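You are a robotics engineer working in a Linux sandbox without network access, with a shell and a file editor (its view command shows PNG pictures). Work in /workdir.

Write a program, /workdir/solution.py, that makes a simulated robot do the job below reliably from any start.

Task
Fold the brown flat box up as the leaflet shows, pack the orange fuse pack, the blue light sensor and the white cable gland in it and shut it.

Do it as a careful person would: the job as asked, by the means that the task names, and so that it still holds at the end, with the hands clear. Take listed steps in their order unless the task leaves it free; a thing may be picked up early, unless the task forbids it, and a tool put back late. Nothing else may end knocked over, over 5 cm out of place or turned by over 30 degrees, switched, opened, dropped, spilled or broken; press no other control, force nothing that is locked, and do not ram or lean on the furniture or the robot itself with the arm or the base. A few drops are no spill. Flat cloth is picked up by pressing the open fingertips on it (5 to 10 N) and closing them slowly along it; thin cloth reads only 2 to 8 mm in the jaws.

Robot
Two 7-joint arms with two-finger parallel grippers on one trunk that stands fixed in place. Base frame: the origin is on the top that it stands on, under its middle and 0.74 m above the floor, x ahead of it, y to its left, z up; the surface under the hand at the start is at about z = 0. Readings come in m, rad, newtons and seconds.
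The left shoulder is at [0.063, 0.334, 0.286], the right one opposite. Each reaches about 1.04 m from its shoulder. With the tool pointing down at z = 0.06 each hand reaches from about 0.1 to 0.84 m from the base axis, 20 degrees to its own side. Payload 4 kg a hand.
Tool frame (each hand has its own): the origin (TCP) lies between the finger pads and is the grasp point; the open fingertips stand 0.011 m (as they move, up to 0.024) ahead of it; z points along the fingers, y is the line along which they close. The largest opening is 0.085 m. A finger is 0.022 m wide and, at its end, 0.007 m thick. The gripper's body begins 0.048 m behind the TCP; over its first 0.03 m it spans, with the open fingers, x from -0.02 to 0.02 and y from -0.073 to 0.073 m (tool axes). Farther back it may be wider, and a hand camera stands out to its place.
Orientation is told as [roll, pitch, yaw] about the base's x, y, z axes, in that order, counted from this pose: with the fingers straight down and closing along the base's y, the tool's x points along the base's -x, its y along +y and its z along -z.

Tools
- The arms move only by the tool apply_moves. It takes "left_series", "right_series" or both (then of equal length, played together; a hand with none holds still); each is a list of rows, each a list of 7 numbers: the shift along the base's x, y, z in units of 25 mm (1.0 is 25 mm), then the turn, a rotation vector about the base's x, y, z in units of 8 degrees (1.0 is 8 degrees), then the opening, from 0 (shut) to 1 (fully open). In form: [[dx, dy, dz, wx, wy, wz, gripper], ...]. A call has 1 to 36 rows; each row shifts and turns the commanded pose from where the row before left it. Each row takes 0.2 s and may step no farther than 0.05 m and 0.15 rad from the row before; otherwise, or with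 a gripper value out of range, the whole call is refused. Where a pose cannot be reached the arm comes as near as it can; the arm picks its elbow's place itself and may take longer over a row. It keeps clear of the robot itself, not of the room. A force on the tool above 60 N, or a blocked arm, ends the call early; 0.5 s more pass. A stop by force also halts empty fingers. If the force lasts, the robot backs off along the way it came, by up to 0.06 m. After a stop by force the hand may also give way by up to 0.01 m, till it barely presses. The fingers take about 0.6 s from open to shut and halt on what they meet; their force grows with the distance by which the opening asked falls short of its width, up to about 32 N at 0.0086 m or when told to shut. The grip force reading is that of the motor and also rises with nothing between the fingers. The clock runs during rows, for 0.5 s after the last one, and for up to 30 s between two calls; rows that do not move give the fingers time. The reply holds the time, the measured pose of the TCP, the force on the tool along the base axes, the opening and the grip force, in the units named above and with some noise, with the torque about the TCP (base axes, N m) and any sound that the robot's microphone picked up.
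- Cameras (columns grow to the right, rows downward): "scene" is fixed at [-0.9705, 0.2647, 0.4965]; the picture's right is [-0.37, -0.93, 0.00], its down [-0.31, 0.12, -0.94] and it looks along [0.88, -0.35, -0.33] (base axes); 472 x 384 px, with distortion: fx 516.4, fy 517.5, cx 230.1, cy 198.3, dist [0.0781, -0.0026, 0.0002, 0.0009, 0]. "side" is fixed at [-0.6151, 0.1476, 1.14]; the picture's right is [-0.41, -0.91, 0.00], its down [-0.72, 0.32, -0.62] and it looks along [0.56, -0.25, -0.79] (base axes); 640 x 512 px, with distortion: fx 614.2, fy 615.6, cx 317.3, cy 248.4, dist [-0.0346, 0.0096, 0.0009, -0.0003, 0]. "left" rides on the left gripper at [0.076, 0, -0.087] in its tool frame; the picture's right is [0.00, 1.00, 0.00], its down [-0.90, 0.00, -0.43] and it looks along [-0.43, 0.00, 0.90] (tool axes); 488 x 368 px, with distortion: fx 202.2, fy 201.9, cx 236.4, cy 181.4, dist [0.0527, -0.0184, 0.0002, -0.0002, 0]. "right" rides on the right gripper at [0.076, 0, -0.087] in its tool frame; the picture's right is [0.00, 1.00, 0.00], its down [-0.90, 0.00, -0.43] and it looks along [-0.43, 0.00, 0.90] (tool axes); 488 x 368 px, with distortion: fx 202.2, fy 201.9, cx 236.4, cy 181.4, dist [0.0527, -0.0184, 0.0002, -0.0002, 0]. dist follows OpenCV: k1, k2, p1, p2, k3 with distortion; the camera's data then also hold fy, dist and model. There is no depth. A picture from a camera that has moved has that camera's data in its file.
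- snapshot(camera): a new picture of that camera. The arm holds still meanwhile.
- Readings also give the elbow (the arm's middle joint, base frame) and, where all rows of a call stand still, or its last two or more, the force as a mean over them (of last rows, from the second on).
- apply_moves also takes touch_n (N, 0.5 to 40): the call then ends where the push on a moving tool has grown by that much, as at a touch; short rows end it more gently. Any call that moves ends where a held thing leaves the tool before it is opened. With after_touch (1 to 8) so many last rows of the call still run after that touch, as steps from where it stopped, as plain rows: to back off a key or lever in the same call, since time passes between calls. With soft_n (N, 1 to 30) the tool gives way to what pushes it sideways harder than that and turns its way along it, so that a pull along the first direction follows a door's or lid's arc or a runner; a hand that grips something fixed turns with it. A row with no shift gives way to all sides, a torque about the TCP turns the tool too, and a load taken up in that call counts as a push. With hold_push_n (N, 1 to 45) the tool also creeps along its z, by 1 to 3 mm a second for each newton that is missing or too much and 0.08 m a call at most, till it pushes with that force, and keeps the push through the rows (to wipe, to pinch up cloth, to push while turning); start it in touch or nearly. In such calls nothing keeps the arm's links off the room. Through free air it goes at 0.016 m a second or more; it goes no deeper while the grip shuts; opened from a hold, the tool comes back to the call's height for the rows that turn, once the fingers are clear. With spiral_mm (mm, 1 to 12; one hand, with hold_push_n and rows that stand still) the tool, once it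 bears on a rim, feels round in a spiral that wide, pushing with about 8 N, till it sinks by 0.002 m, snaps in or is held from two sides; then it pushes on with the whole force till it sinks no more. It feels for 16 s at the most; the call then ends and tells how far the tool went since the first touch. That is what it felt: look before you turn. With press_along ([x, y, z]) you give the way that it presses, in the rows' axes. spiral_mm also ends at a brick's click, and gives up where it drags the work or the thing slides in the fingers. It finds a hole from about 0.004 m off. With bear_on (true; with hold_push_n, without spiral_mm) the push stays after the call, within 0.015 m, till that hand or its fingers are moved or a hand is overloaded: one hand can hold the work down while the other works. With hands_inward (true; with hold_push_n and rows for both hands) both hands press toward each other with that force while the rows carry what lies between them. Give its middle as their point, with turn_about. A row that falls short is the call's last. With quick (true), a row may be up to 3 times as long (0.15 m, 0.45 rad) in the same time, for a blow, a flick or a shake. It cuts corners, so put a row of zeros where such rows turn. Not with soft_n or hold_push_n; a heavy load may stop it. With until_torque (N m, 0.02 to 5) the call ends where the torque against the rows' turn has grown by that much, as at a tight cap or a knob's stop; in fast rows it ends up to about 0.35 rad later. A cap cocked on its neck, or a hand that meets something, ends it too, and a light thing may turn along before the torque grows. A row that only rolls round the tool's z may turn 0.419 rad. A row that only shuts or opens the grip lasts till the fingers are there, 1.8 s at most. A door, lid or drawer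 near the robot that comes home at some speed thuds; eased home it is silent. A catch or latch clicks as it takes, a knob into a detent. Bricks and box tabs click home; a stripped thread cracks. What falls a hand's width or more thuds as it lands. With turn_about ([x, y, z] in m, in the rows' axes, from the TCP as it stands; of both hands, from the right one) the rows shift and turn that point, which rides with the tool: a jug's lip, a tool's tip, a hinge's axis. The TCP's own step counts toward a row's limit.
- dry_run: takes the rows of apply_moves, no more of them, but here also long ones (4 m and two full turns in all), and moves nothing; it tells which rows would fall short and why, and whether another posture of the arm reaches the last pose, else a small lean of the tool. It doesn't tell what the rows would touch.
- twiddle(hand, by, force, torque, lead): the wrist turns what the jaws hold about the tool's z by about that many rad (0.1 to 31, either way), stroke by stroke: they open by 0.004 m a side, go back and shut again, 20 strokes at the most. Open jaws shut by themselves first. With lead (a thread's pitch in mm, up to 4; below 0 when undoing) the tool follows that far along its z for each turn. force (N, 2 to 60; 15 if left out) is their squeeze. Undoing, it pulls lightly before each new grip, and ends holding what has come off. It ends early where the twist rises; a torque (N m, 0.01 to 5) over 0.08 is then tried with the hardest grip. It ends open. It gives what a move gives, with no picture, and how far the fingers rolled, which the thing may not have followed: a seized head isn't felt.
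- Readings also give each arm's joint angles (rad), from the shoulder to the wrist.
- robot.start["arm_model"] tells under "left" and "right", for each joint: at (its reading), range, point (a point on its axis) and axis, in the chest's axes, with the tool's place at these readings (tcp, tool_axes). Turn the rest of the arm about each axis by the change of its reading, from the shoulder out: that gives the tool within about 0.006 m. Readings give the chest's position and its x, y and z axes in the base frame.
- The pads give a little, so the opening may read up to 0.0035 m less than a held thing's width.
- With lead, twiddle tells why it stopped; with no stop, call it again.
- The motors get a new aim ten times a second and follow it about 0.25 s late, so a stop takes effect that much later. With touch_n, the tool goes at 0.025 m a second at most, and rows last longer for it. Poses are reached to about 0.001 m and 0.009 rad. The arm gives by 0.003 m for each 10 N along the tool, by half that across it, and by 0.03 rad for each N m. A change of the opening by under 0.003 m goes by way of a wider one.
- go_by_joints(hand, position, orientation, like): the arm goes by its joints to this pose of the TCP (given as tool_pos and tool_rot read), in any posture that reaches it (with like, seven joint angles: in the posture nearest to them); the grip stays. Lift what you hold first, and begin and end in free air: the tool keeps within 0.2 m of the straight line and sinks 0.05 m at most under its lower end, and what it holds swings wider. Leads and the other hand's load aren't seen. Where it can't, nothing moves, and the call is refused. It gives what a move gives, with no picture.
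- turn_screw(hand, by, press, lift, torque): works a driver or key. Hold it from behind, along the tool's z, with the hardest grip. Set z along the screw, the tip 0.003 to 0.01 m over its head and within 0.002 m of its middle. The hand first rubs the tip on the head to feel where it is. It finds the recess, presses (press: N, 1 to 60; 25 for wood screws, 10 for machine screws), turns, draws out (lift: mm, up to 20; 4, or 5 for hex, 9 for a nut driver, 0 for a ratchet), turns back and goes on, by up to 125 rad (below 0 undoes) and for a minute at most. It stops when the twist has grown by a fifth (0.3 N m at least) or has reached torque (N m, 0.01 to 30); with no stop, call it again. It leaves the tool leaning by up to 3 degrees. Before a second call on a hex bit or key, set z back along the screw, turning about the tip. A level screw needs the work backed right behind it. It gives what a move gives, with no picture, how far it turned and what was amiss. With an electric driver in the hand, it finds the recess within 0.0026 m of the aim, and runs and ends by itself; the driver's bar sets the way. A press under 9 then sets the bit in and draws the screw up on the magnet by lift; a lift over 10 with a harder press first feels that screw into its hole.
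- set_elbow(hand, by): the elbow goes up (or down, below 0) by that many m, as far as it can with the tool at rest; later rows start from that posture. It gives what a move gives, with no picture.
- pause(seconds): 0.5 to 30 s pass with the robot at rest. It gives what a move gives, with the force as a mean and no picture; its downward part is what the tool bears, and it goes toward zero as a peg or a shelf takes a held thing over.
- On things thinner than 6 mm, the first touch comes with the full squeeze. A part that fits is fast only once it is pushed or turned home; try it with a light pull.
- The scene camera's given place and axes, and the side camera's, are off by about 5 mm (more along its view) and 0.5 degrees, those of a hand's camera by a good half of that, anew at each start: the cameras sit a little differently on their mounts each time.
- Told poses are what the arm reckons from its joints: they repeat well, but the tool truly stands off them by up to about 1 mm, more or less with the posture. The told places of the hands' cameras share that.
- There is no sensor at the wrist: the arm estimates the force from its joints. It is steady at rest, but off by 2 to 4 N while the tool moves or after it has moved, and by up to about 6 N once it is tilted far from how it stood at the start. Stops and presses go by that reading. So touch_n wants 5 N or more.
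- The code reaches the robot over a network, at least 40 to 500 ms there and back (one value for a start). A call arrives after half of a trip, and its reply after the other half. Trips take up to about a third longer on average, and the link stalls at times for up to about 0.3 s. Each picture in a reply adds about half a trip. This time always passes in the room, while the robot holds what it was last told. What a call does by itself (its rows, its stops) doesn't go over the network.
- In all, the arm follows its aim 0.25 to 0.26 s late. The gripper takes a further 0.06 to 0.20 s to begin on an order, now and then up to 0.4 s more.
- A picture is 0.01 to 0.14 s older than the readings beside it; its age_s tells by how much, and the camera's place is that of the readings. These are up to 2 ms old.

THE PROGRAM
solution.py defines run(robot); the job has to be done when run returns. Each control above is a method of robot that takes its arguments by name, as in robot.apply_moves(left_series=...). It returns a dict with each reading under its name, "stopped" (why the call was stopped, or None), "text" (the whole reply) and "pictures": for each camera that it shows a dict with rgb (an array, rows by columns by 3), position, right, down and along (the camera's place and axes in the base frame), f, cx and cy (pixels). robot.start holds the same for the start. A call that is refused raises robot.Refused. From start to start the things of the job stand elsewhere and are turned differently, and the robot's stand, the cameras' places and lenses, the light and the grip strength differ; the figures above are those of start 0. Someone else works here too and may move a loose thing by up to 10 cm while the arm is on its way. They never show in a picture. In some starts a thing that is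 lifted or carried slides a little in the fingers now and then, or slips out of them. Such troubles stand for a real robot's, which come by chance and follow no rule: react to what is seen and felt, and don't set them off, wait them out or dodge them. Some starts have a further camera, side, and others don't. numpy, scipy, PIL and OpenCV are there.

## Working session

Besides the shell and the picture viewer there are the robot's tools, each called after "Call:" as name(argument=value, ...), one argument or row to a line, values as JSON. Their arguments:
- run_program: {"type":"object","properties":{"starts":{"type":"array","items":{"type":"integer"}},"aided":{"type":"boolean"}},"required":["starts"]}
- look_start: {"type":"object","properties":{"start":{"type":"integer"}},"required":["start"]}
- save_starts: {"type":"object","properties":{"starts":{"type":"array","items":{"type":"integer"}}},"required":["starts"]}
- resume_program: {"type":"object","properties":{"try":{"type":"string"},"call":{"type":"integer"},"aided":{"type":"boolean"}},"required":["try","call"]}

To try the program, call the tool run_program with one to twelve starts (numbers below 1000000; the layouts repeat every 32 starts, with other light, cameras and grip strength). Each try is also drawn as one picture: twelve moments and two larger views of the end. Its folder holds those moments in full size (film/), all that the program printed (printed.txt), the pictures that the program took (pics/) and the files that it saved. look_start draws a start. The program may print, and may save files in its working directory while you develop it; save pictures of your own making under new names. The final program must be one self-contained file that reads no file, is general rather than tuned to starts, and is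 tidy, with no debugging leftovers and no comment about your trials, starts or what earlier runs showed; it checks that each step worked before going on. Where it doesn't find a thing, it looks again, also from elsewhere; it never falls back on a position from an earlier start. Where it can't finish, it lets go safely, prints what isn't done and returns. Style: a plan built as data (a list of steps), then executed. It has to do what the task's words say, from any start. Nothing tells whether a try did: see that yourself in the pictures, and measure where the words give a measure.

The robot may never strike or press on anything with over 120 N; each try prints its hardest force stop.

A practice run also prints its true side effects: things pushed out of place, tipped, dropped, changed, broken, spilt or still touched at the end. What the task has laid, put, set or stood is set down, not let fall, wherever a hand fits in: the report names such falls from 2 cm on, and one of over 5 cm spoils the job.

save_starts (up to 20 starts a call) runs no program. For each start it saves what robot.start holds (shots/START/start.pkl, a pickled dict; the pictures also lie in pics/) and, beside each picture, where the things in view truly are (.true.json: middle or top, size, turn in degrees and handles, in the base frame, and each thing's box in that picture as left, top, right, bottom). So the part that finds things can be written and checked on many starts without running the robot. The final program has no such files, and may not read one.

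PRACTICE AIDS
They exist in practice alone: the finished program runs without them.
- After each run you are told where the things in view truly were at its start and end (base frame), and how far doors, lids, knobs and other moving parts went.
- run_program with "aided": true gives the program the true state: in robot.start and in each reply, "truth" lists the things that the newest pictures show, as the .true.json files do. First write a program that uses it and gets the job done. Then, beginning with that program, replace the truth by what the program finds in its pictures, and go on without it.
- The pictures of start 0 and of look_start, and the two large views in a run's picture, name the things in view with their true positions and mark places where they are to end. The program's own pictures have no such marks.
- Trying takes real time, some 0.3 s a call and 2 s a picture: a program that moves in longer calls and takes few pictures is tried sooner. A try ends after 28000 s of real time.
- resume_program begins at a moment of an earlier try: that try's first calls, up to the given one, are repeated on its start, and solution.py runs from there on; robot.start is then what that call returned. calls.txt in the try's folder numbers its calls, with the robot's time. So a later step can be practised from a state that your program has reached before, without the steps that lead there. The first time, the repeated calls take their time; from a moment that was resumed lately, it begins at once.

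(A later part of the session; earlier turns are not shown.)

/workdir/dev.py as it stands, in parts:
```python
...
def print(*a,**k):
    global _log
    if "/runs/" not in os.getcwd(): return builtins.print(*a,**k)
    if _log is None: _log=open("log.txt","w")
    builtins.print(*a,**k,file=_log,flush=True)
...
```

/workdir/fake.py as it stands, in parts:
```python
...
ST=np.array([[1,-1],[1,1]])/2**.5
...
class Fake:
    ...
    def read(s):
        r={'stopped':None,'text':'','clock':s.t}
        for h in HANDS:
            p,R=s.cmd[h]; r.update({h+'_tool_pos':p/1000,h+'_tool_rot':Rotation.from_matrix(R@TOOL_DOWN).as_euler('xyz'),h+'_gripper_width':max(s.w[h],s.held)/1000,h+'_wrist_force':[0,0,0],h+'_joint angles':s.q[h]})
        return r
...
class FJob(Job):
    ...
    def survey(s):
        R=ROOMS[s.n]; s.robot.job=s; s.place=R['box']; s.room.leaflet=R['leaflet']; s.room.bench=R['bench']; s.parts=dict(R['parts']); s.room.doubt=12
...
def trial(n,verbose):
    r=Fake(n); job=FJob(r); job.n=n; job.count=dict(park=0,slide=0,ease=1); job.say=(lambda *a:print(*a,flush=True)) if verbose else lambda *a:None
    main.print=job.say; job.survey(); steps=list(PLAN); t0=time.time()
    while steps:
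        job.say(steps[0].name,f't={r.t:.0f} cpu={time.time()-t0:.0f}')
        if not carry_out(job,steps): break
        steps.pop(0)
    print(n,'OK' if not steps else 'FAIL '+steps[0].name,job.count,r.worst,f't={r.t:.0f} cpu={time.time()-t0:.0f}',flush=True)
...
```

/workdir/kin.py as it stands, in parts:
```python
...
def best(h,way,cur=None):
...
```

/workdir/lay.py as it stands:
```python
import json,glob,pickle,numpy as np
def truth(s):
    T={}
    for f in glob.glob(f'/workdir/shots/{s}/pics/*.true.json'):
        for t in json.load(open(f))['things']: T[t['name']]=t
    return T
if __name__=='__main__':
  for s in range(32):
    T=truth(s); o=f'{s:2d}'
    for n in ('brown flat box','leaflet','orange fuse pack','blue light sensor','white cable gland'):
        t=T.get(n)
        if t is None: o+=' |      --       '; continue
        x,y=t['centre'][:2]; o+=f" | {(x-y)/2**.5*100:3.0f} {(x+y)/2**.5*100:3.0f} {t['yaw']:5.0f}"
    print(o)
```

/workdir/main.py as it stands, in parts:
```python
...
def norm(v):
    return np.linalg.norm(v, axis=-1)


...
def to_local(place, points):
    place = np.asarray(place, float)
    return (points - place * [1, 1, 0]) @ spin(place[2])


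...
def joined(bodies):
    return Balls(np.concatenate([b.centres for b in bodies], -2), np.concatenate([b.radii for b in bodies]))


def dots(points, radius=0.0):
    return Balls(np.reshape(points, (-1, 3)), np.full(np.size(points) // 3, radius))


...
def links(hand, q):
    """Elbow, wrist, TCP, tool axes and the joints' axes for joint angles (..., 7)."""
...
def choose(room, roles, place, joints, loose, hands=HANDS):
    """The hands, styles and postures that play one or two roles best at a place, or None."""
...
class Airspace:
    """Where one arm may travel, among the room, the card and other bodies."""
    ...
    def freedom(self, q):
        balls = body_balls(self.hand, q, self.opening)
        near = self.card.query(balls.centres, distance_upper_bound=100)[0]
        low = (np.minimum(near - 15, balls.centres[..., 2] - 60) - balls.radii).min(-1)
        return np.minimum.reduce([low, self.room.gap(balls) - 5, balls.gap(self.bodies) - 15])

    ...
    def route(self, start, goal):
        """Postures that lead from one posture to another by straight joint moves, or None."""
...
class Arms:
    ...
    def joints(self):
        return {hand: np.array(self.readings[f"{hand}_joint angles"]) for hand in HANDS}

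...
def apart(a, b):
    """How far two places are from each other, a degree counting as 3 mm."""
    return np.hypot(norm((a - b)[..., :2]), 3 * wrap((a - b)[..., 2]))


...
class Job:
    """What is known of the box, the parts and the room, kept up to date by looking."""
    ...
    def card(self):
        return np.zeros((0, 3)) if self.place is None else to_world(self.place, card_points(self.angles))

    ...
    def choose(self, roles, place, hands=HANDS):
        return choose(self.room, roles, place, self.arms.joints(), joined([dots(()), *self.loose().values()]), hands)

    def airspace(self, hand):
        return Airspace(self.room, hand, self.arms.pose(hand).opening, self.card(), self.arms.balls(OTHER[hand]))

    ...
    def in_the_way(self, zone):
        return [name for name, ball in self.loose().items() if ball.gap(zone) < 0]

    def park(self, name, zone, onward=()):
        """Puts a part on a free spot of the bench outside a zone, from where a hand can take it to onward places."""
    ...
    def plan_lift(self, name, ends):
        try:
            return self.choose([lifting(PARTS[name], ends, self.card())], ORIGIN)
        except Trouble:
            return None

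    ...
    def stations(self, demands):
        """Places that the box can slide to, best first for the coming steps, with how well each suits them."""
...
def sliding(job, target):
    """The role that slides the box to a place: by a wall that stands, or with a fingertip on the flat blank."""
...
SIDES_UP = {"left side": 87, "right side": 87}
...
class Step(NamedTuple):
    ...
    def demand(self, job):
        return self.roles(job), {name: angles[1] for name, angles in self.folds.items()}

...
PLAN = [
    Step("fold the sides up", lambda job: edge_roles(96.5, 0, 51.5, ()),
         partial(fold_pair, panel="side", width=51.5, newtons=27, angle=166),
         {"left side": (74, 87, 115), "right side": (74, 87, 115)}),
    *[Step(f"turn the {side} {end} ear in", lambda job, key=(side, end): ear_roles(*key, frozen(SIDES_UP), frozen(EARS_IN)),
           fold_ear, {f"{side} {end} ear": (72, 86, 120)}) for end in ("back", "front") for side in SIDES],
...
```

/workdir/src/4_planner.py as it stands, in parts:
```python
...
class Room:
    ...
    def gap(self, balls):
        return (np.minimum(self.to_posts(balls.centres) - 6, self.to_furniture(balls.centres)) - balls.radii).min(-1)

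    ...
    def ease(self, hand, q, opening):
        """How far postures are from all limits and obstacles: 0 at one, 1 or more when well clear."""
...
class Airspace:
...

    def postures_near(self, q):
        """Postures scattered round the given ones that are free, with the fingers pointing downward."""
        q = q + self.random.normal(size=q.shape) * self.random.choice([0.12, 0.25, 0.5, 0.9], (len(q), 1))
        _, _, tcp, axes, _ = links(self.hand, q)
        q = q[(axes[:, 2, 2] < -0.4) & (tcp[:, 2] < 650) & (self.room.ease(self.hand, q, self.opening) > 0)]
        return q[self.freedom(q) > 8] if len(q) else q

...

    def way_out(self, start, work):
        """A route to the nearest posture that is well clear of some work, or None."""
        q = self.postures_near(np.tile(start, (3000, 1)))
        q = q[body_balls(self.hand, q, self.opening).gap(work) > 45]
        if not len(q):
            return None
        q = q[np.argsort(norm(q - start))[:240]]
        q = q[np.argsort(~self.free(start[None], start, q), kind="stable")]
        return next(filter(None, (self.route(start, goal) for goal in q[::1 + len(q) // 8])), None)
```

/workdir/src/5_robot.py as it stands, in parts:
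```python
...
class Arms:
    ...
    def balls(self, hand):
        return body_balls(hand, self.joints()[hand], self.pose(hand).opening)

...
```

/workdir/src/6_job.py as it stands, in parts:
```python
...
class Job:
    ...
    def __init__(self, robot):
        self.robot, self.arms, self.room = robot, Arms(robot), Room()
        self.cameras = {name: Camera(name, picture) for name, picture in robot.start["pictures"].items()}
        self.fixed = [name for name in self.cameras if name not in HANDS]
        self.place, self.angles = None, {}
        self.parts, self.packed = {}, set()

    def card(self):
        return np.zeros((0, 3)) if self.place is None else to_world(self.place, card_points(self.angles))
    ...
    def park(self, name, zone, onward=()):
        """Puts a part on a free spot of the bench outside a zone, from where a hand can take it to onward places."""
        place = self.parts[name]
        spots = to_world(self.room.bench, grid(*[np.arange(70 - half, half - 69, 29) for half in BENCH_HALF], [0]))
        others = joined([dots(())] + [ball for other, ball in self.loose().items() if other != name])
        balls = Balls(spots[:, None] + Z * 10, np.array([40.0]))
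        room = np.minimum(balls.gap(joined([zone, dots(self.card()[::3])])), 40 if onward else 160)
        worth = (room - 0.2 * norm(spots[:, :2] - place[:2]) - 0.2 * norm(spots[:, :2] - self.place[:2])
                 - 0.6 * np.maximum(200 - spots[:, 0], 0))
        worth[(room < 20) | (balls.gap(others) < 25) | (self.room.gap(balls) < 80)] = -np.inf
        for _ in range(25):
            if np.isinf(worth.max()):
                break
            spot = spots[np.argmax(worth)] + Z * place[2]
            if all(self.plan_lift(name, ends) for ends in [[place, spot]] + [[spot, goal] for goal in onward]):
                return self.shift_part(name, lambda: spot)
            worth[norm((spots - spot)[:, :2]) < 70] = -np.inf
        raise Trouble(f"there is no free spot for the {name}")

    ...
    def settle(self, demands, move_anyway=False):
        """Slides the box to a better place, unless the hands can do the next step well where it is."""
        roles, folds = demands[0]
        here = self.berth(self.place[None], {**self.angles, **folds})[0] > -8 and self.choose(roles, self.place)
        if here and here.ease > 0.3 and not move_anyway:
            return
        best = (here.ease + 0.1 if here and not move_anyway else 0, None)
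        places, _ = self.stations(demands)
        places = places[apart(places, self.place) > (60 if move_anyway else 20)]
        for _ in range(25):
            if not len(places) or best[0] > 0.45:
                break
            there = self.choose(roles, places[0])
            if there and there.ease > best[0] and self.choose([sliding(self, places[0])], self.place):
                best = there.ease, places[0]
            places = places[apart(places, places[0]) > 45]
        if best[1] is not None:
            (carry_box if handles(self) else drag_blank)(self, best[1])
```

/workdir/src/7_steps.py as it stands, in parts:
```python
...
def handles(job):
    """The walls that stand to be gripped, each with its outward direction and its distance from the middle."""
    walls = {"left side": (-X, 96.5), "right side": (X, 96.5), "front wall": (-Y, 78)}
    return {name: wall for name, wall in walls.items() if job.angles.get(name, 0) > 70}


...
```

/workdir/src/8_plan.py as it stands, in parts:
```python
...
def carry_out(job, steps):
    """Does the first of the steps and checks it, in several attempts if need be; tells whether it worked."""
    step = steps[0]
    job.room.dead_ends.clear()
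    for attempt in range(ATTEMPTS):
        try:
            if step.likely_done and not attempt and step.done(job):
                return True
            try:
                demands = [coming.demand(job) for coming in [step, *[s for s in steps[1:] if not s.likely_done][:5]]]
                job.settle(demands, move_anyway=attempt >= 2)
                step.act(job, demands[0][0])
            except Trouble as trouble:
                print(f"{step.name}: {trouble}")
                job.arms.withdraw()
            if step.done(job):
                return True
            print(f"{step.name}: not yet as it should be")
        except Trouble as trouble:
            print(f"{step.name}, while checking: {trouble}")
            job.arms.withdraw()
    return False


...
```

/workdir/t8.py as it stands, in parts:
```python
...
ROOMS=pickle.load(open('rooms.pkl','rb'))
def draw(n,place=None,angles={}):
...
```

View /workdir/pics/s.png

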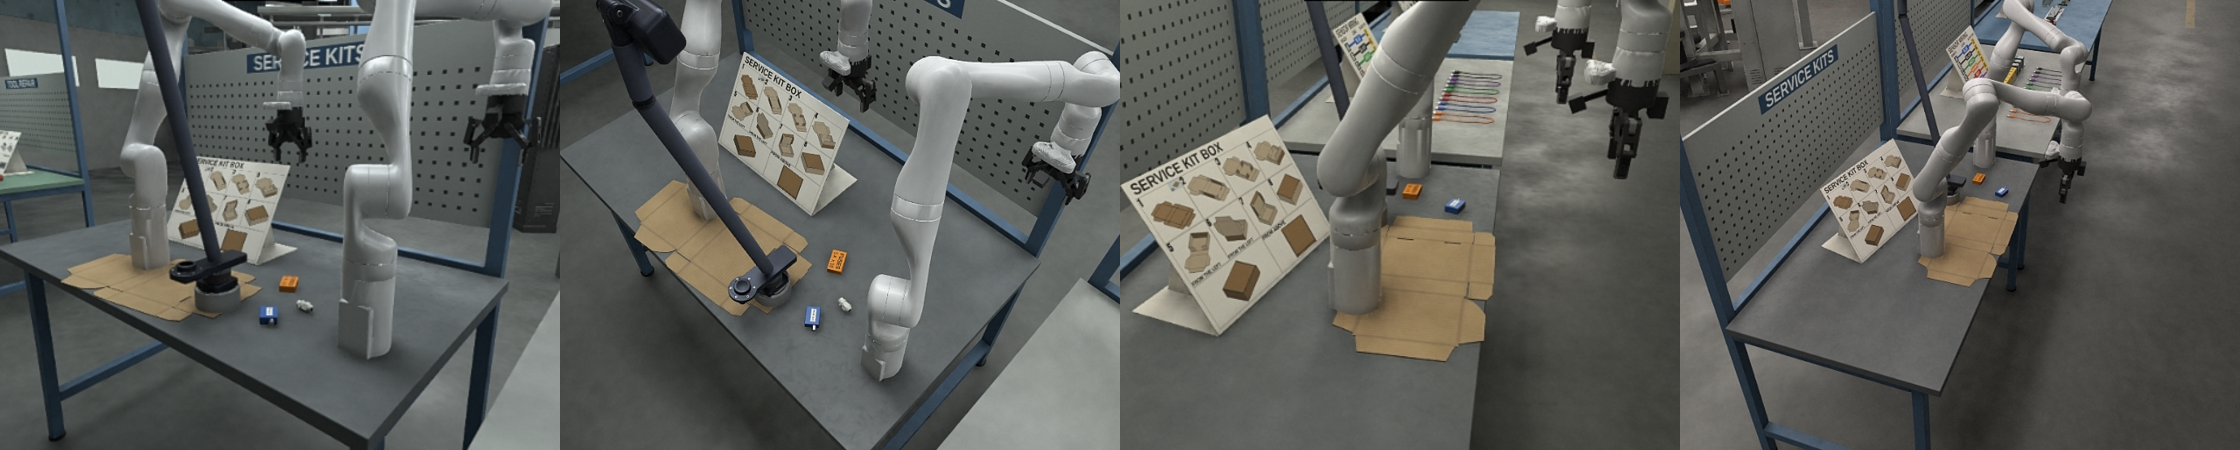

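```bash
cd /workdir && cat > t9.py <<'EOF'
from fake import *
import t8
from PIL import Image
n=int(sys.argv[1]); r=Fake(n); job=FJob(r); job.n=n; job.count=dict(park=0,slide=0,ease=1); job.say=print; job.survey()
dem=[s.demand(job) for s in PLAN[:6]]
t0=time.time(); places,worth=job.stations(dem); print(len(places),time.time()-t0)
print('here',job.place)
k=0; ims=[]
while len(places) and k<12:
    there=job.choose(dem[0][0],places[0]); 
    role=sliding(job,places[0]); sl=job.choose([role],job.place)
    print(places[0],round(worth[0],2),there and round(there.ease,2),sl and round(sl.ease,2))
    if k<3: ims.append(t8.draw(n,places[0]))
    m=apart(places,places[0])>45; places,worth=places[m],worth[m]; k+=1
Image.fromarray(np.hstack(ims)).save('pics/s.png')
EOF
python t9.py 5
```

```text
10 0.10246658325195312
here [ 10. 155.   8.]
[  40. -145.    8.] -0.14 0.2 0.16
[ 10. 515.   8.] -0.99 None 0.1
[  70. -205.    8.] -1.11 0.28 0.12
[  10. -205.    8.] -1.3 0.24 0.21
[ -20. -115.    8.] -1.45 0.08 0.24
```

View /workdir/pics/s.png

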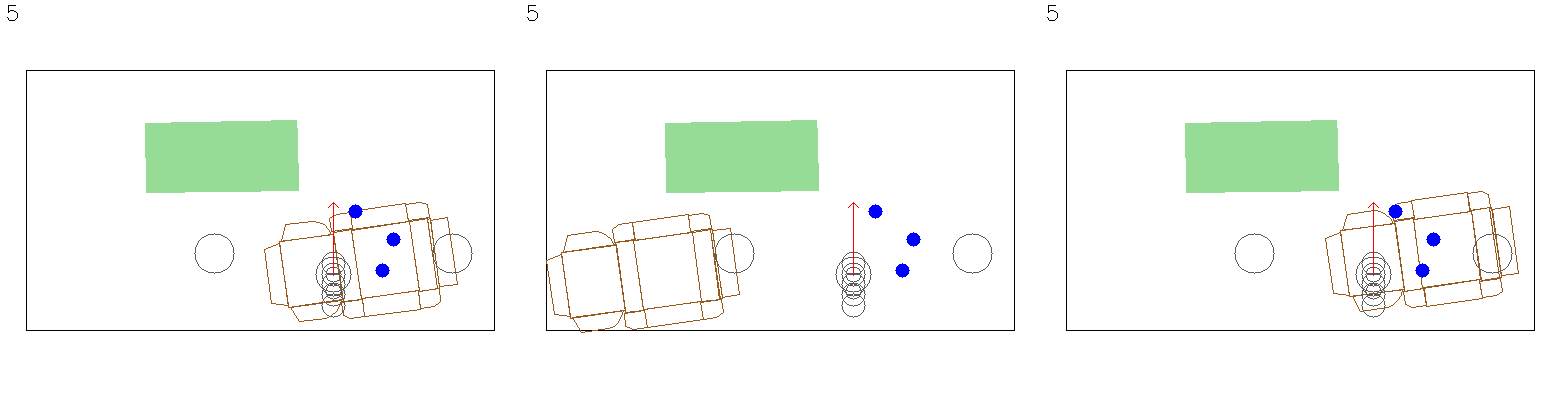

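```bash
cd /workdir && cat > t10.py <<'EOF'
from fake import *
import t8
from PIL import Image
n=5; r=Fake(n); job=FJob(r); job.n=n; job.count=dict(park=0,slide=0,ease=1); job.say=print; job.survey()
def un(p): return np.r_[ST.T@np.array(p[:2],float),p[2]]
job.place=un([216,-105,8]); job.angles={**SIDES_UP,'left back ear':86,'right back ear':86}
job.parts={'orange fuse pack':un([-202,84,-150]),'blue light sensor':un([434,186,-140]),'white cable gland':un([516,104,-98])}
ROOMS[5]['parts']=job.parts; t8.ROOMS=ROOMS
im=t8.draw(5,job.place,job.angles); B=job.room.bench
px=lambda p:tuple(np.round(to_local(B,np.atleast_2d(p))[:,:2]*[1,-1]*0.36+[260,200]).astype(np.int32)[0].tolist())
pl0=job.plan_lift
def spy(name,ends):
    c=pl0(name,ends); cv2.circle(im,px(ends[1]*[1,1,0]),4,(0,160,0) if c else (255,0,0),-1); return None
job.plan_lift=spy
c=job.choose(PLAN[3].roles(job),job.place); zone=joined([t.swept for t in c.trials]+[dots(job.card(),-25)])
for cc,rr in zip(*zone):
    if cc[2]-rr<40 and rr>0: cv2.circle(im,px(cc*[1,1,0]),int(rr*.36),(200,0,200),1)
print(job.in_the_way(zone))
try: job.park('blue light sensor',zone)
except Trouble as t: print(t)
print(pl0('blue light sensor',[job.parts['blue light sensor']]*2) is not None)
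Image.fromarray(cv2.resize(im,None,fx=1.6,fy=1.6)).save('pics/s.png')
EOF
python t10.py
```

```text
Traceback (most recent call last):
  File "/workdir/t10.py", line 15, in <module>
    c=job.choose(PLAN[3].roles(job),job.place); zone=joined([t.swept for t in c.trials]+[dots(job.card(),-25)])
                                                                              ^^^^^^^^
AttributeError: 'NoneType' object has no attribute 'trials'
```

View /workdir/pics/s.png

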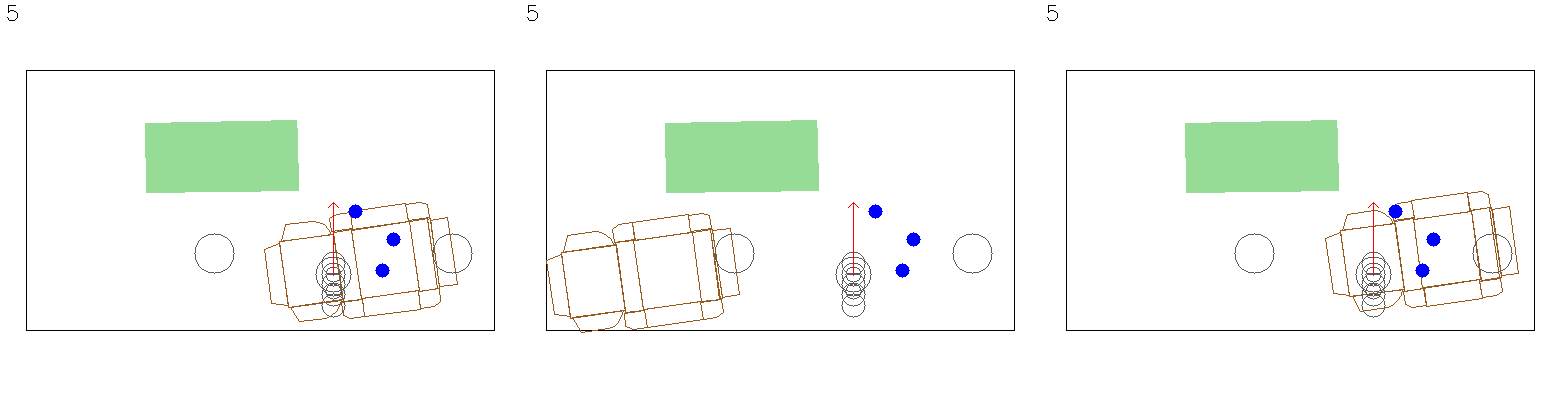

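```bash
cd /workdir && cat > t10.py <<'EOF'
from fake import *
import t8,fake
from PIL import Image
def park(job,name,zone,onward=()):
    t8.ROOMS[job.n]['parts']=job.parts
    im=t8.draw(job.n,job.place,job.angles); B=job.room.bench
    px=lambda p:tuple(np.round(to_local(B,np.atleast_2d(p))[:,:2]*[1,-1]*0.36+[260,200]).astype(np.int32)[0].tolist())
    def spy(name,ends):
        c=Job.plan_lift(job,name,ends); cv2.circle(im,px(ends[1]*[1,1,0]),4,(0,160,0) if c else (255,0,0),-1); return c
    job.plan_lift=spy
    for cc,rr in zip(*zone):
        if cc[2]-rr<40 and rr>0: cv2.circle(im,px(cc*[1,1,0]),int(rr*.36),(200,0,200),1)
    try: return Job.park(job,name,zone,onward)
    except Trouble as t:
        print(t,job.parts[name],'can pick',Job.plan_lift(job,name,[job.parts[name]]*2) is not None)
        Image.fromarray(cv2.resize(im,None,fx=1.6,fy=1.6)).save('pics/s.png'); raise SystemExit
FJob.park=park
trial(int(sys.argv[1]),True)
EOF
OMP_NUM_THREADS=1 timeout 550 python t10.py 5 | cut -c1-140
```

```text
fold the sides up t=0 cpu=0
   park orange fuse pack [ 168.   79. -150.] [ 331.  248. -150.] left
   park blue light sensor [ 106.  -88. -140.] [ 434.  186. -140.] left
   park white cable gland [188. -49. -98.] [516. 104. -98.] left
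    no way
    slide to [194. -95.   8.] ease 0.12 [('r', 176, np.float64(0.31))]
    slide to [194. -95.   8.] ease 0.18 [('r', 167, np.float64(0.24))]
fold the sides up: the hands do not reach the work
fold the sides up: not yet as it should be
    slide to [ 71. -98.   8.] ease 0.08 [('r', 159, np.float64(0.28))]
    no way
    no way
fold the sides up: the hands do not reach the work
fold the sides up: not yet as it should be
    slide to [132. -62.   8.] ease 0.68 [('l', 68, np.float64(0.33))]
    no way
    no way
    no way
    no way
fold the sides up: the hands do not reach the work
fold the sides up: not yet as it should be
    no way
    no way
    no way
    no way
    no way
    no way
    no way
    no way
fold the sides up: the hands do not get to the work
fold the sides up: not yet as it should be
    no way
    no way
    no way
    no way
    no way
    no way
    slide to [ 153. -126.    8.] ease 0.49 [('l', 60, np.float64(0.38))]
    at [ 153. -126.    8.] ease 0.34 [('l', 5, np.float64(0.15)), ('r', 3, np.float64(0.23))]
turn the left back ear in t=533 cpu=197
   park orange fuse pack [ 331.  248. -150.] [ 536.    2. -150.] right
   park blue light sensor [ 434.  186. -140.] [-202.   84. -140.] right
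there is no free spot for the white cable gland [ 438. -291.  -98.] can pick True
```

View /workdir/pics/s.png

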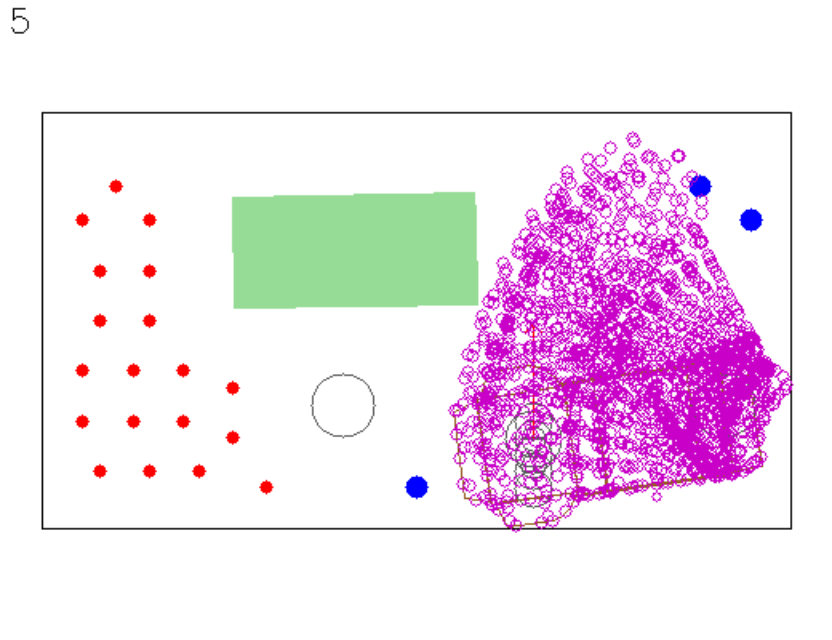

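```bash
cd /workdir && cat > t11.py <<'EOF'
from fake import *
import fake
np.set_printoptions(precision=2)
B=Job.bring; cnt=[0]
def bring(job,c,*a):
    q0=job.arms.joints(); n=len(job.room.dead_ends); ok=B(job,c,*a)
    if not ok:
        job.room.dead_ends,keep=job.room.dead_ends[:n],job.room.dead_ends
        print('NOBRING ease',round(c.ease,2))
        for t in c.trials:
            q=job.arms.joints()[t.hand]
            A=job.airspace(t.hand); alone=Airspace(job.room,t.hand,0,job.card(),dots([5000,0,0]))
            print('  ',t.hand,'now',q,'goal',t.q,'free',A.freedom(np.array([q,t.q])).round(),alone.freedom(np.array([q,t.q])).round(),'routes',sum(A.route(q,t.q) is not None for _ in range(3)),'alone',sum(alone.route(q,t.q) is not None for _ in range(3)),'tcp',links(t.hand,q)[2].round(),links(t.hand,t.q)[2].round(),'z',links(t.hand,t.q)[3][:,2])
        job.room.dead_ends=keep; cnt[0]+=1
        if cnt[0]>=7: raise SystemExit
    return ok
Job.bring=bring
trial(int(sys.argv[1]),True)
EOF
(OMP_NUM_THREADS=1 timeout 500 python t11.py 8 > f8.txt &); OMP_NUM_THREADS=1 timeout 550 python t11.py 5 | cut -c1-270; grep -A2 NOBRING f8.txt | cut -c1-270
```

```text
fold the sides up t=0 cpu=0
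   park orange fuse pack [ 168.29   79.2  -150.  ] [ 331.03  247.59 -150.  ] left
   park blue light sensor [ 106.07  -87.68 -140.  ] [ 433.56  186.08 -140.  ] left
   park white cable gland [188.09 -49.5  -98.  ] [515.59 104.05 -98.  ] left
NOBRING ease 0.12
   right now [ 0.53  0.52  1.13  1.45 -0.47  1.46 -2.55] goal [ 1.63  1.17 -0.96  0.89 -1.66 -1.49 -1.74] free [-4. 11.] [-4. 11.] routes 0 alone 1 tcp [ 500. -398.  307.] [-36. 391. 144.] z [ 0.45  0.35 -0.82]
    no way
    slide to [194.45 -95.46   8.  ] ease 0.12 [('r', 176, np.float64(0.31))]
    slide to [194.45 -95.46   8.  ] ease 0.18 [('r', 167, np.float64(0.24))]
fold the sides up: the hands do not reach the work
fold the sides up: not yet as it should be
    slide to [ 70.85 -98.08   8.  ] ease 0.08 [('r', 159, np.float64(0.28))]
NOBRING ease 0.09
   right now [ 1.61  1.05 -1.09  1.4   0.93  1.86  1.54] goal [ 2.44  0.26 -0.    2.19  0.    0.69  0.84] free [ 7. 49.] [ 7. 49.] routes 0 alone 0 tcp [-71.  73. 142.] [-176. -130.  139.] z [ 0. -0. -1.]
   left now [ 1.18  0.57 -0.04  1.65  0.04  1.16 -1.42] goal [ 1.36  0.61 -0.    1.6   0.02  1.14 -1.51] free [35. -5.] [49. 49.] routes 3 alone 3 tcp [207. -49. 149.] [155. -89. 140.] z [-0.03  0.21 -0.98]
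    no way
NOBRING ease 0.01
   right now [ 1.61  1.05 -1.09  1.4   0.93  1.86  1.54] goal [ 1.63  0.44 -1.07  2.19  0.54  0.81  0.23] free [ 7. 49.] [ 7. 49.] routes 0 alone 0 tcp [-71.  73. 142.] [-176. -130.  139.] z [ 0.  0. -1.]
   left now [ 1.2   0.43  0.09  1.82 -0.03  0.8  -1.53] goal [ 1.35  0.47 -0.    1.83  0.    0.83 -1.49] free [ 40. -15.] [49. 49.] routes 3 alone 3 tcp [256. -74. 163.] [154. -84. 139.] z [-0.  0. -1.]
    no way
fold the sides up: the hands do not reach the work
fold the sides up: not yet as it should be
NOBRING ease 0.68
   left now [ 1.2   0.43  0.09  1.82 -0.03  0.8  -1.53] goal [ 2.51  1.28  1.43  1.22 -0.69  1.78  1.21] free [49. 47.] [49. 47.] routes 0 alone 0 tcp [256. -74. 163.] [ -49. -102.  144.] z [ 0.45  0.35 -0.82]
    no way
NOBRING ease 0.68
   left now [ 1.2   0.43  0.09  1.82 -0.03  0.8  -1.53] goal [ 2.51  1.28  1.43  1.22  2.46 -1.78 -1.93] free [49. 47.] [49. 47.] routes 0 alone 0 tcp [256. -74. 163.] [ -49. -102.  144.] z [ 0.45  0.35 -0.82]
    no way
NOBRING ease 0.68
   left now [ 1.2   0.43  0.09  1.82 -0.03  0.8  -1.53] goal [ 2.51  1.28  1.43  1.22 -0.69  1.78 -1.93] free [49. 35.] [49. 35.] routes 0 alone 0 tcp [256. -74. 163.] [ -49. -102.  144.] z [ 0.45  0.35 -0.82]
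    no way
NOBRING ease 0.68
   left now [ 1.2   0.43  0.09  1.82 -0.03  0.8  -1.53] goal [ 2.51  1.28  1.43  1.22  2.46 -1.78  1.21] free [49. 35.] [49. 35.] routes 0 alone 0 tcp [256. -74. 163.] [ -49. -102.  144.] z [ 0.45  0.35 -0.82]
NOBRING ease 0.16
   left now [ 0.89  0.78 -0.    1.   -0.1   1.78  1.35] goal [ 0.89  0.78 -0.    1.   -0.1   1.78  1.35] free [49. 49.] [49. 49.] routes 3 alone 3 tcp [339. -58. 237.] [339. -58. 237.] z [-0.33  0.26 -0.91]
   right now [ 1.48  0.6  -0.39  1.49  0.04  1.25 -2.19] goal [ 2.26  1.16  0.97  1.   -0.37  1.53  0.97] free [25.  1.] [27.  1.] routes 0 alone 0 tcp [-54. 108. 192.] [ -9. 212. 120.] z [ 0.48 -0.2  -0.86]
--
NOBRING ease 0.16
   left now [ 0.1   0.95  0.16  1.01 -0.54  1.26  1.41] goal [ 0.89  0.78 -0.    1.   -0.1   1.78  1.35] free [44. 49.] [44. 49.] routes 3 alone 3 tcp [683. 195. 128.] [339. -58. 237.] z [-0.33  0.26 -0.91]
   right now [ 1.48  0.6  -0.39  1.49  0.04  1.25 -2.19] goal [ 2.26  1.16  0.97  1.    2.77 -1.53 -2.17] free [25.  1.] [27.  1.] routes 0 alone 0 tcp [-54. 108. 192.] [ -9. 212. 120.] z [ 0.48 -0.2  -0.86]
--
NOBRING ease 0.2
   left now [ 0.68  0.91  0.05  0.99 -0.15  1.85  1.29] goal [ 0.89  0.78 -0.    1.   -0.1   1.78  1.35] free [27. 49.] [27. 49.] routes 3 alone 3 tcp [396.  25. 190.] [339. -58. 237.] z [-0.33  0.26 -0.91]
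   right now [ 1.48  0.6  -0.39  1.49  0.04  1.25 -2.19] goal [ 2.33  1.32  1.39  1.   -0.74  1.65  1.17] free [25. 13.] [27. 15.] routes 0 alone 0 tcp [-54. 108. 192.] [ -9. 212. 120.] z [ 0.48 -0.2  -0.86]
```

```bash
cd /workdir && python - <<'EOF'
p='src/4_planner.py'; s=open(p).read()
a=s.index('    def postures_near'); b=s.index('    def way_out')
s=s[:a]+'''    def fit_for_a_stop(self, q):
        """Which postures are free and easy, with the fingers pointing downward."""
        _, _, tcp, axes, _ = links(self.hand, q)
        fit = (axes[:, 2, 2] < -0.4) & (tcp[:, 2] < 750) & (self.room.ease(self.hand, q, self.opening) > 0)
        if fit.any():
            fit[fit] = self.freedom(q[fit]) > 8
        return fit

    def postures_near(self, q):
        q = q + self.random.normal(size=q.shape) * self.random.choice([0.12, 0.25, 0.5, 0.9], (len(q), 1))
        return q[self.fit_for_a_stop(q)]

    def free(self, ends, a, b):
        """Whether straight joint moves are free; near the given ends they may be as tight as those are."""
        q = a[..., None, :] + (b - a)[..., None, :] * np.linspace(0, 1, 24)[:, None]
        least = (self.freedom(ends) - 2 + 25 * norm(q[..., None, :] - ends)).min(-1)
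        return (self.freedom(q) > np.minimum(0, least)).all(-1)

    def grow(self, tree, targets, free):
        """Lengthens a tree's paths, each target drawing the nearest of them some way toward itself."""
        tips = np.array([path[-1] for path in tree])
        nearest = cdist(targets, tips).argmin(1)
        ends = tips[nearest] + (targets - tips[nearest]) * self.random.choice([0.3, 0.6, 1, 1], (len(targets), 1))
        fit = np.nonzero(self.fit_for_a_stop(ends))[0][:160]
        if len(fit):
            tree += [tree[nearest[i]] + [ends[i]] for i in fit[free(tips[nearest[fit]], ends[fit])]]
        return np.array([path[-1] for path in tree]), np.array([norm(np.diff(path, axis=0)).sum() for path in tree])

    def route(self, start, goal, rounds=8):
        """Postures that lead from one posture to another by straight joint moves, or None."""
        free = partial(self.free, np.array([start, goal]))
        if free(start, goal):
            return [goal]
        out, back = [[start]], [[goal]]
        seeds = start + (goal - start) * self.random.uniform(-0.2, 1.2, (1200, 1)).clip(0, 1)
        for k in range(rounds):
            targets = self.postures_near(seeds)
            if not len(targets):
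                continue
            (a, to_a), (b, to_b) = (self.grow(tree, targets, free) for tree in (out, back))
            length = to_a[:, None] + (1.5 + 2 * k) * cdist(a, b) + to_b
            i, j = np.unravel_index(np.argsort(length, None)[:160], length.shape)
            for n in np.nonzero(free(a[i], b[j]))[0][:1]:
                path, route = np.array(out[i[n]] + back[j[n]][::-1]), []
                while len(path) > 1:
                    path = path[1 + np.nonzero(free(path[0], path[1:]))[0].max(initial=0):]
                    route.append(path[0])
                return route
            seeds = self.random.choice(np.vstack([a, b, targets]), 1200)
        return None

'''+s[b:]
s=s.replace('self.route(start, goal) for goal in q','self.route(start, goal, 2) for goal in q')
open(p,'w').write(s)
EOF
./build; cat > t12.py <<'EOF'
from fake import *
np.set_printoptions(precision=2)
def un(p): return np.r_[ST.T@np.array(p[:2],float),p[2]]
C=[(5,[10,155,8],'right',[0.53,0.52,1.13,1.45,-0.47,1.46,-2.55],[1.63,1.17,-0.96,0.89,-1.66,-1.49,-1.74]),
(5,[0,-120,8],'right',[1.61,1.05,-1.09,1.4,0.93,1.86,1.54],[2.44,0.26,0,2.19,0,0.69,0.84]),
(5,[0,-120,8],'left',[1.2,0.43,0.09,1.82,-0.03,0.8,-1.53],[2.51,1.28,1.43,1.22,-0.69,1.78,1.21]),
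(5,[0,-120,8],'left',[1.2,0.43,0.09,1.82,-0.03,0.8,-1.53],[2.51,1.28,1.43,1.22,2.46,-1.78,-1.93]),
(8,[100,130,-128],'right',[1.48,0.6,-0.39,1.49,0.04,1.25,-2.19],[2.26,1.16,0.97,1,-0.37,1.53,0.97]),
(8,[100,130,-128],'right',[1.48,0.6,-0.39,1.49,0.04,1.25,-2.19],[2.33,1.32,1.39,1,-0.74,1.65,1.17]),
(7,[400,-400,50],'right',[0.53,0.52,0.2,1.45,-0.47,1.46,-2.55],[0.3,0.9,0,1.2,2.5,-1.2,1]),
]
for n,place,h,a,b in C:
    r=Fake(n); job=FJob(r); job.n=n; job.survey(); job.place=np.array(place,float)
    A=Airspace(job.room,h,0,job.card(),dots([5000,0,0])); a,b=np.array(a),np.array(b); t0=time.time()
    R=[A.route(a,b) for _ in range(5)]
    print(n,h,[x and (len(x),round(float(norm(np.diff([a]+x,axis=0)).sum()),1)) for x in R],'direct',round(norm(a-b),1),'s',round((time.time()-t0)/5,1))
EOF
OMP_NUM_THREADS=1 python t12.py
```

```text
5 right [(3, 4.8), (3, 4.5), (3, 5.8), (3, 4.9), (3, 4.9)] direct 4.1 s 0.2
5 right [(4, 4.9), (5, 4.9), (5, 5.3), (4, 4.9), (4, 5.3)] direct 2.4 s 1.0
5 left [(4, 8.0), (3, 7.4), (4, 8.2), (5, 8.6), (4, 7.0)] direct 3.7 s 1.3
5 left [(4, 7.7), (4, 7.6), (4, 7.7), (3, 6.9), (5, 6.7)] direct 4.2 s 1.2
8 right [(6, 8.7), (5, 6.8), (5, 7.5), (4, 8.4), (5, 8.6)] direct 3.6 s 1.3
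8 right [None, (5, 9.8), (5, 8.7), None, None] direct 4.1 s 2.4
7 right [(3, 5.7), (3, 6.5), (3, 7.5), (3, 6.6), (3, 6.1)] direct 5.4 s 0.3
```

```bash
cd /workdir && python - <<'EOF'
def sub(path, old, new):
    s=open(path).read(); assert s.count(old)==1,(path,old,s.count(old)); open(path,'w').write(s.replace(old,new))
R='src/5_robot.py'; J='src/6_job.py'; S='src/7_steps.py'; P='src/8_plan.py'; L='src/4_planner.py'
sub(L,"np.linspace(0, 1, 24)[:, None]","np.linspace(0, 1, 12 + int(6 * norm(b - a).max()))[:, None]")
sub(J,'''                 - 0.6 * np.maximum(200 - spots[:, 0], 0))
        worth[(room < 20) | (balls.gap(others) < 25) | (self.room.gap(balls) < 80)] = -np.inf
        for _ in range(25):
''','''                 - 0.6 * np.maximum(200 - spots[:, 0], 0) - 1.5 * np.maximum(80 - self.room.gap(balls), 0))
        worth[(room < 15) | (balls.gap(others) < 20) | (self.room.gap(balls) < 30)] = -np.inf
        for _ in range(40):
''')
sub(J,'''        places = places[apart(places, self.place) > (60 if move_anyway else 20)]
''','''        places = places[apart(places, self.place) > (60 if move_anyway else 20)]
        for shunned in self.shunned:
            places = places[apart(places, shunned) > 60]
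''')
sub(J,'''            (carry_box if handles(self) else drag_blank)(self, best[1])
''','''            self.shunned.append(best[1])
            (carry_box if handles(self) else drag_blank)(self, best[1])
            self.shunned.pop()
''')
sub(J,'''        self.parts, self.packed = {}, set()
''','''        self.parts, self.packed = {}, set()
        self.shunned = []
''')
sub(P,'''    job.room.dead_ends.clear()
''','''    job.room.dead_ends, job.shunned = [], []
''')
EOF
./build; (OMP_NUM_THREADS=1 timeout 560 python fake.py 8 21 22 31 > f8.txt 2>&1 &); OMP_NUM_THREADS=1 timeout 560 python fake.py -v 5 | cut -c1-140; sleep 100; cat f8.txt
```

```text
fold the sides up t=0 cpu=0
   park orange fuse pack [ 168.   79. -150.] [ 311.  268. -150.] left
   park blue light sensor [ 106.  -88. -140.] [ 413.  207. -140.] left
   park white cable gland [188. -49. -98.] [495. 125. -98.] left
    slide to [194. -95.   8.] ease 0.12 [('r', 176, np.float64(0.29))]
    slide to [194. -95.   8.] ease 0.18 [('r', 167, np.float64(0.24))]
fold the sides up: the hands do not reach the work
fold the sides up: not yet as it should be
    slide to [ 71. -98.   8.] ease 0.08 [('r', 159, np.float64(0.28))]
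    at [ 68. -84.   8.] ease 0.09 [('r', 5, np.float64(0.08)), ('l', 2, np.float64(0.15))]
turn the left back ear in t=212 cpu=11
   park orange fuse pack [ 311.  268. -150.] [ 577.   43. -150.] right
   park blue light sensor [ 413.  207. -140.] [ 495.  -39. -140.] right
    slide to [216. 107.  68.] ease 0.54 [('l', 0, np.float64(0.1))]
    at [216. 107.  68.] ease 0.83 [('r', 85, np.float64(0.17)), ('l', 0, np.float64(0.22))]
turn the right back ear in t=345 cpu=22
    at [216. 107.  68.] ease 0.83 [('l', 73, np.float64(0.18)), ('r', 2, np.float64(0.07))]
turn the left front ear in t=392 cpu=25
    at [216. 107.  68.] ease 1.00 [('l', 35, np.float64(0.13)), ('r', 7, np.float64(0.13))]
turn the right front ear in t=442 cpu=28
    at [216. 107.  68.] ease 0.39 [('l', 35, np.float64(0.06)), ('r', 3, np.float64(0.06))]
crease the front wall t=479 cpu=28
    at [216. 107.  68.] ease 0.86 [('l', 42, np.float64(0.12)), ('r', 6, np.float64(0.15))]
roll the inner wall in and lock its tabs t=553 cpu=30
   park orange fuse pack [ 577.   43. -150.] [ 454.  207. -150.] right
   park blue light sensor [ 495.  -39. -140.] [ 577.   84. -140.] right
    slide to [429. -20.   8.] ease 0.49 [('r', 19, np.float64(0.19))]
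    at [429. -20.   8.] ease 0.96 [('l', 32, np.float64(0.1)), ('r', 3, np.float64(0.21))]
see that the left back ear is still in t=678 cpu=46
    at [429. -20.   8.] ease 0.79 [('r', 66, np.float64(0.07)), ('l', 7, np.float64(0.19))]
see that the right back ear is still in t=717 cpu=48
    at [429. -20.   8.] ease 0.72 [('r', 64, np.float64(0.07)), ('l', 5, np.float64(0.06))]
fold the lid's wings t=756 cpu=50
    at [429. -20.   8.] ease 0.93 [('l', 7, np.float64(0.15)), ('r', 2, np.float64(0.15))]
fold the lid's flap t=813 cpu=52
    at [429. -20.   8.] ease 0.99 [('r', 116, np.float64(0.13)), ('l', 2, np.float64(0.17))]
fold the back wall up t=863 cpu=55
    at [429. -20.   8.] ease 1.00 [('r', 11, np.float64(0.18))]
pack the orange fuse pack t=893 cpu=57
pack the blue light sensor t=924 cpu=62
pack the white cable gland t=952 cpu=64
shut the lid t=976 cpu=67
    at [429. -20.   8.] ease 1.00 [('l', 7, np.float64(0.19)), ('r', 0, np.float64(0.02))]
5 OK {'park': 7, 'slide': 5, 'ease': np.float64(0.09)} {'joint': 5, 'room': 13, 'arms': 11} t=1027 cpu=67
```

```bash
cd /workdir && sleep 45; cat f8.txt; free -m | head -2; cp main.py main_063.py; (sleep 120; OMP_NUM_THREADS=1 nice python fake.py 10 11 12 14 15 17 18 19 23 24 25 26 27 28 29 30 0 9 13 20 > fall.txt 2>&1 &) > /dev/null 2>&1 &
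```

```text
8 OK {'park': 3, 'slide': 9, 'ease': np.float64(0.49), 'nobring': 4} {'joint': 7, 'room': 24, 'arms': 5} t=1109 cpu=199
               total        used        free      shared  buff/cache   available
Mem:            3984         557        3308          13         348        3427
```

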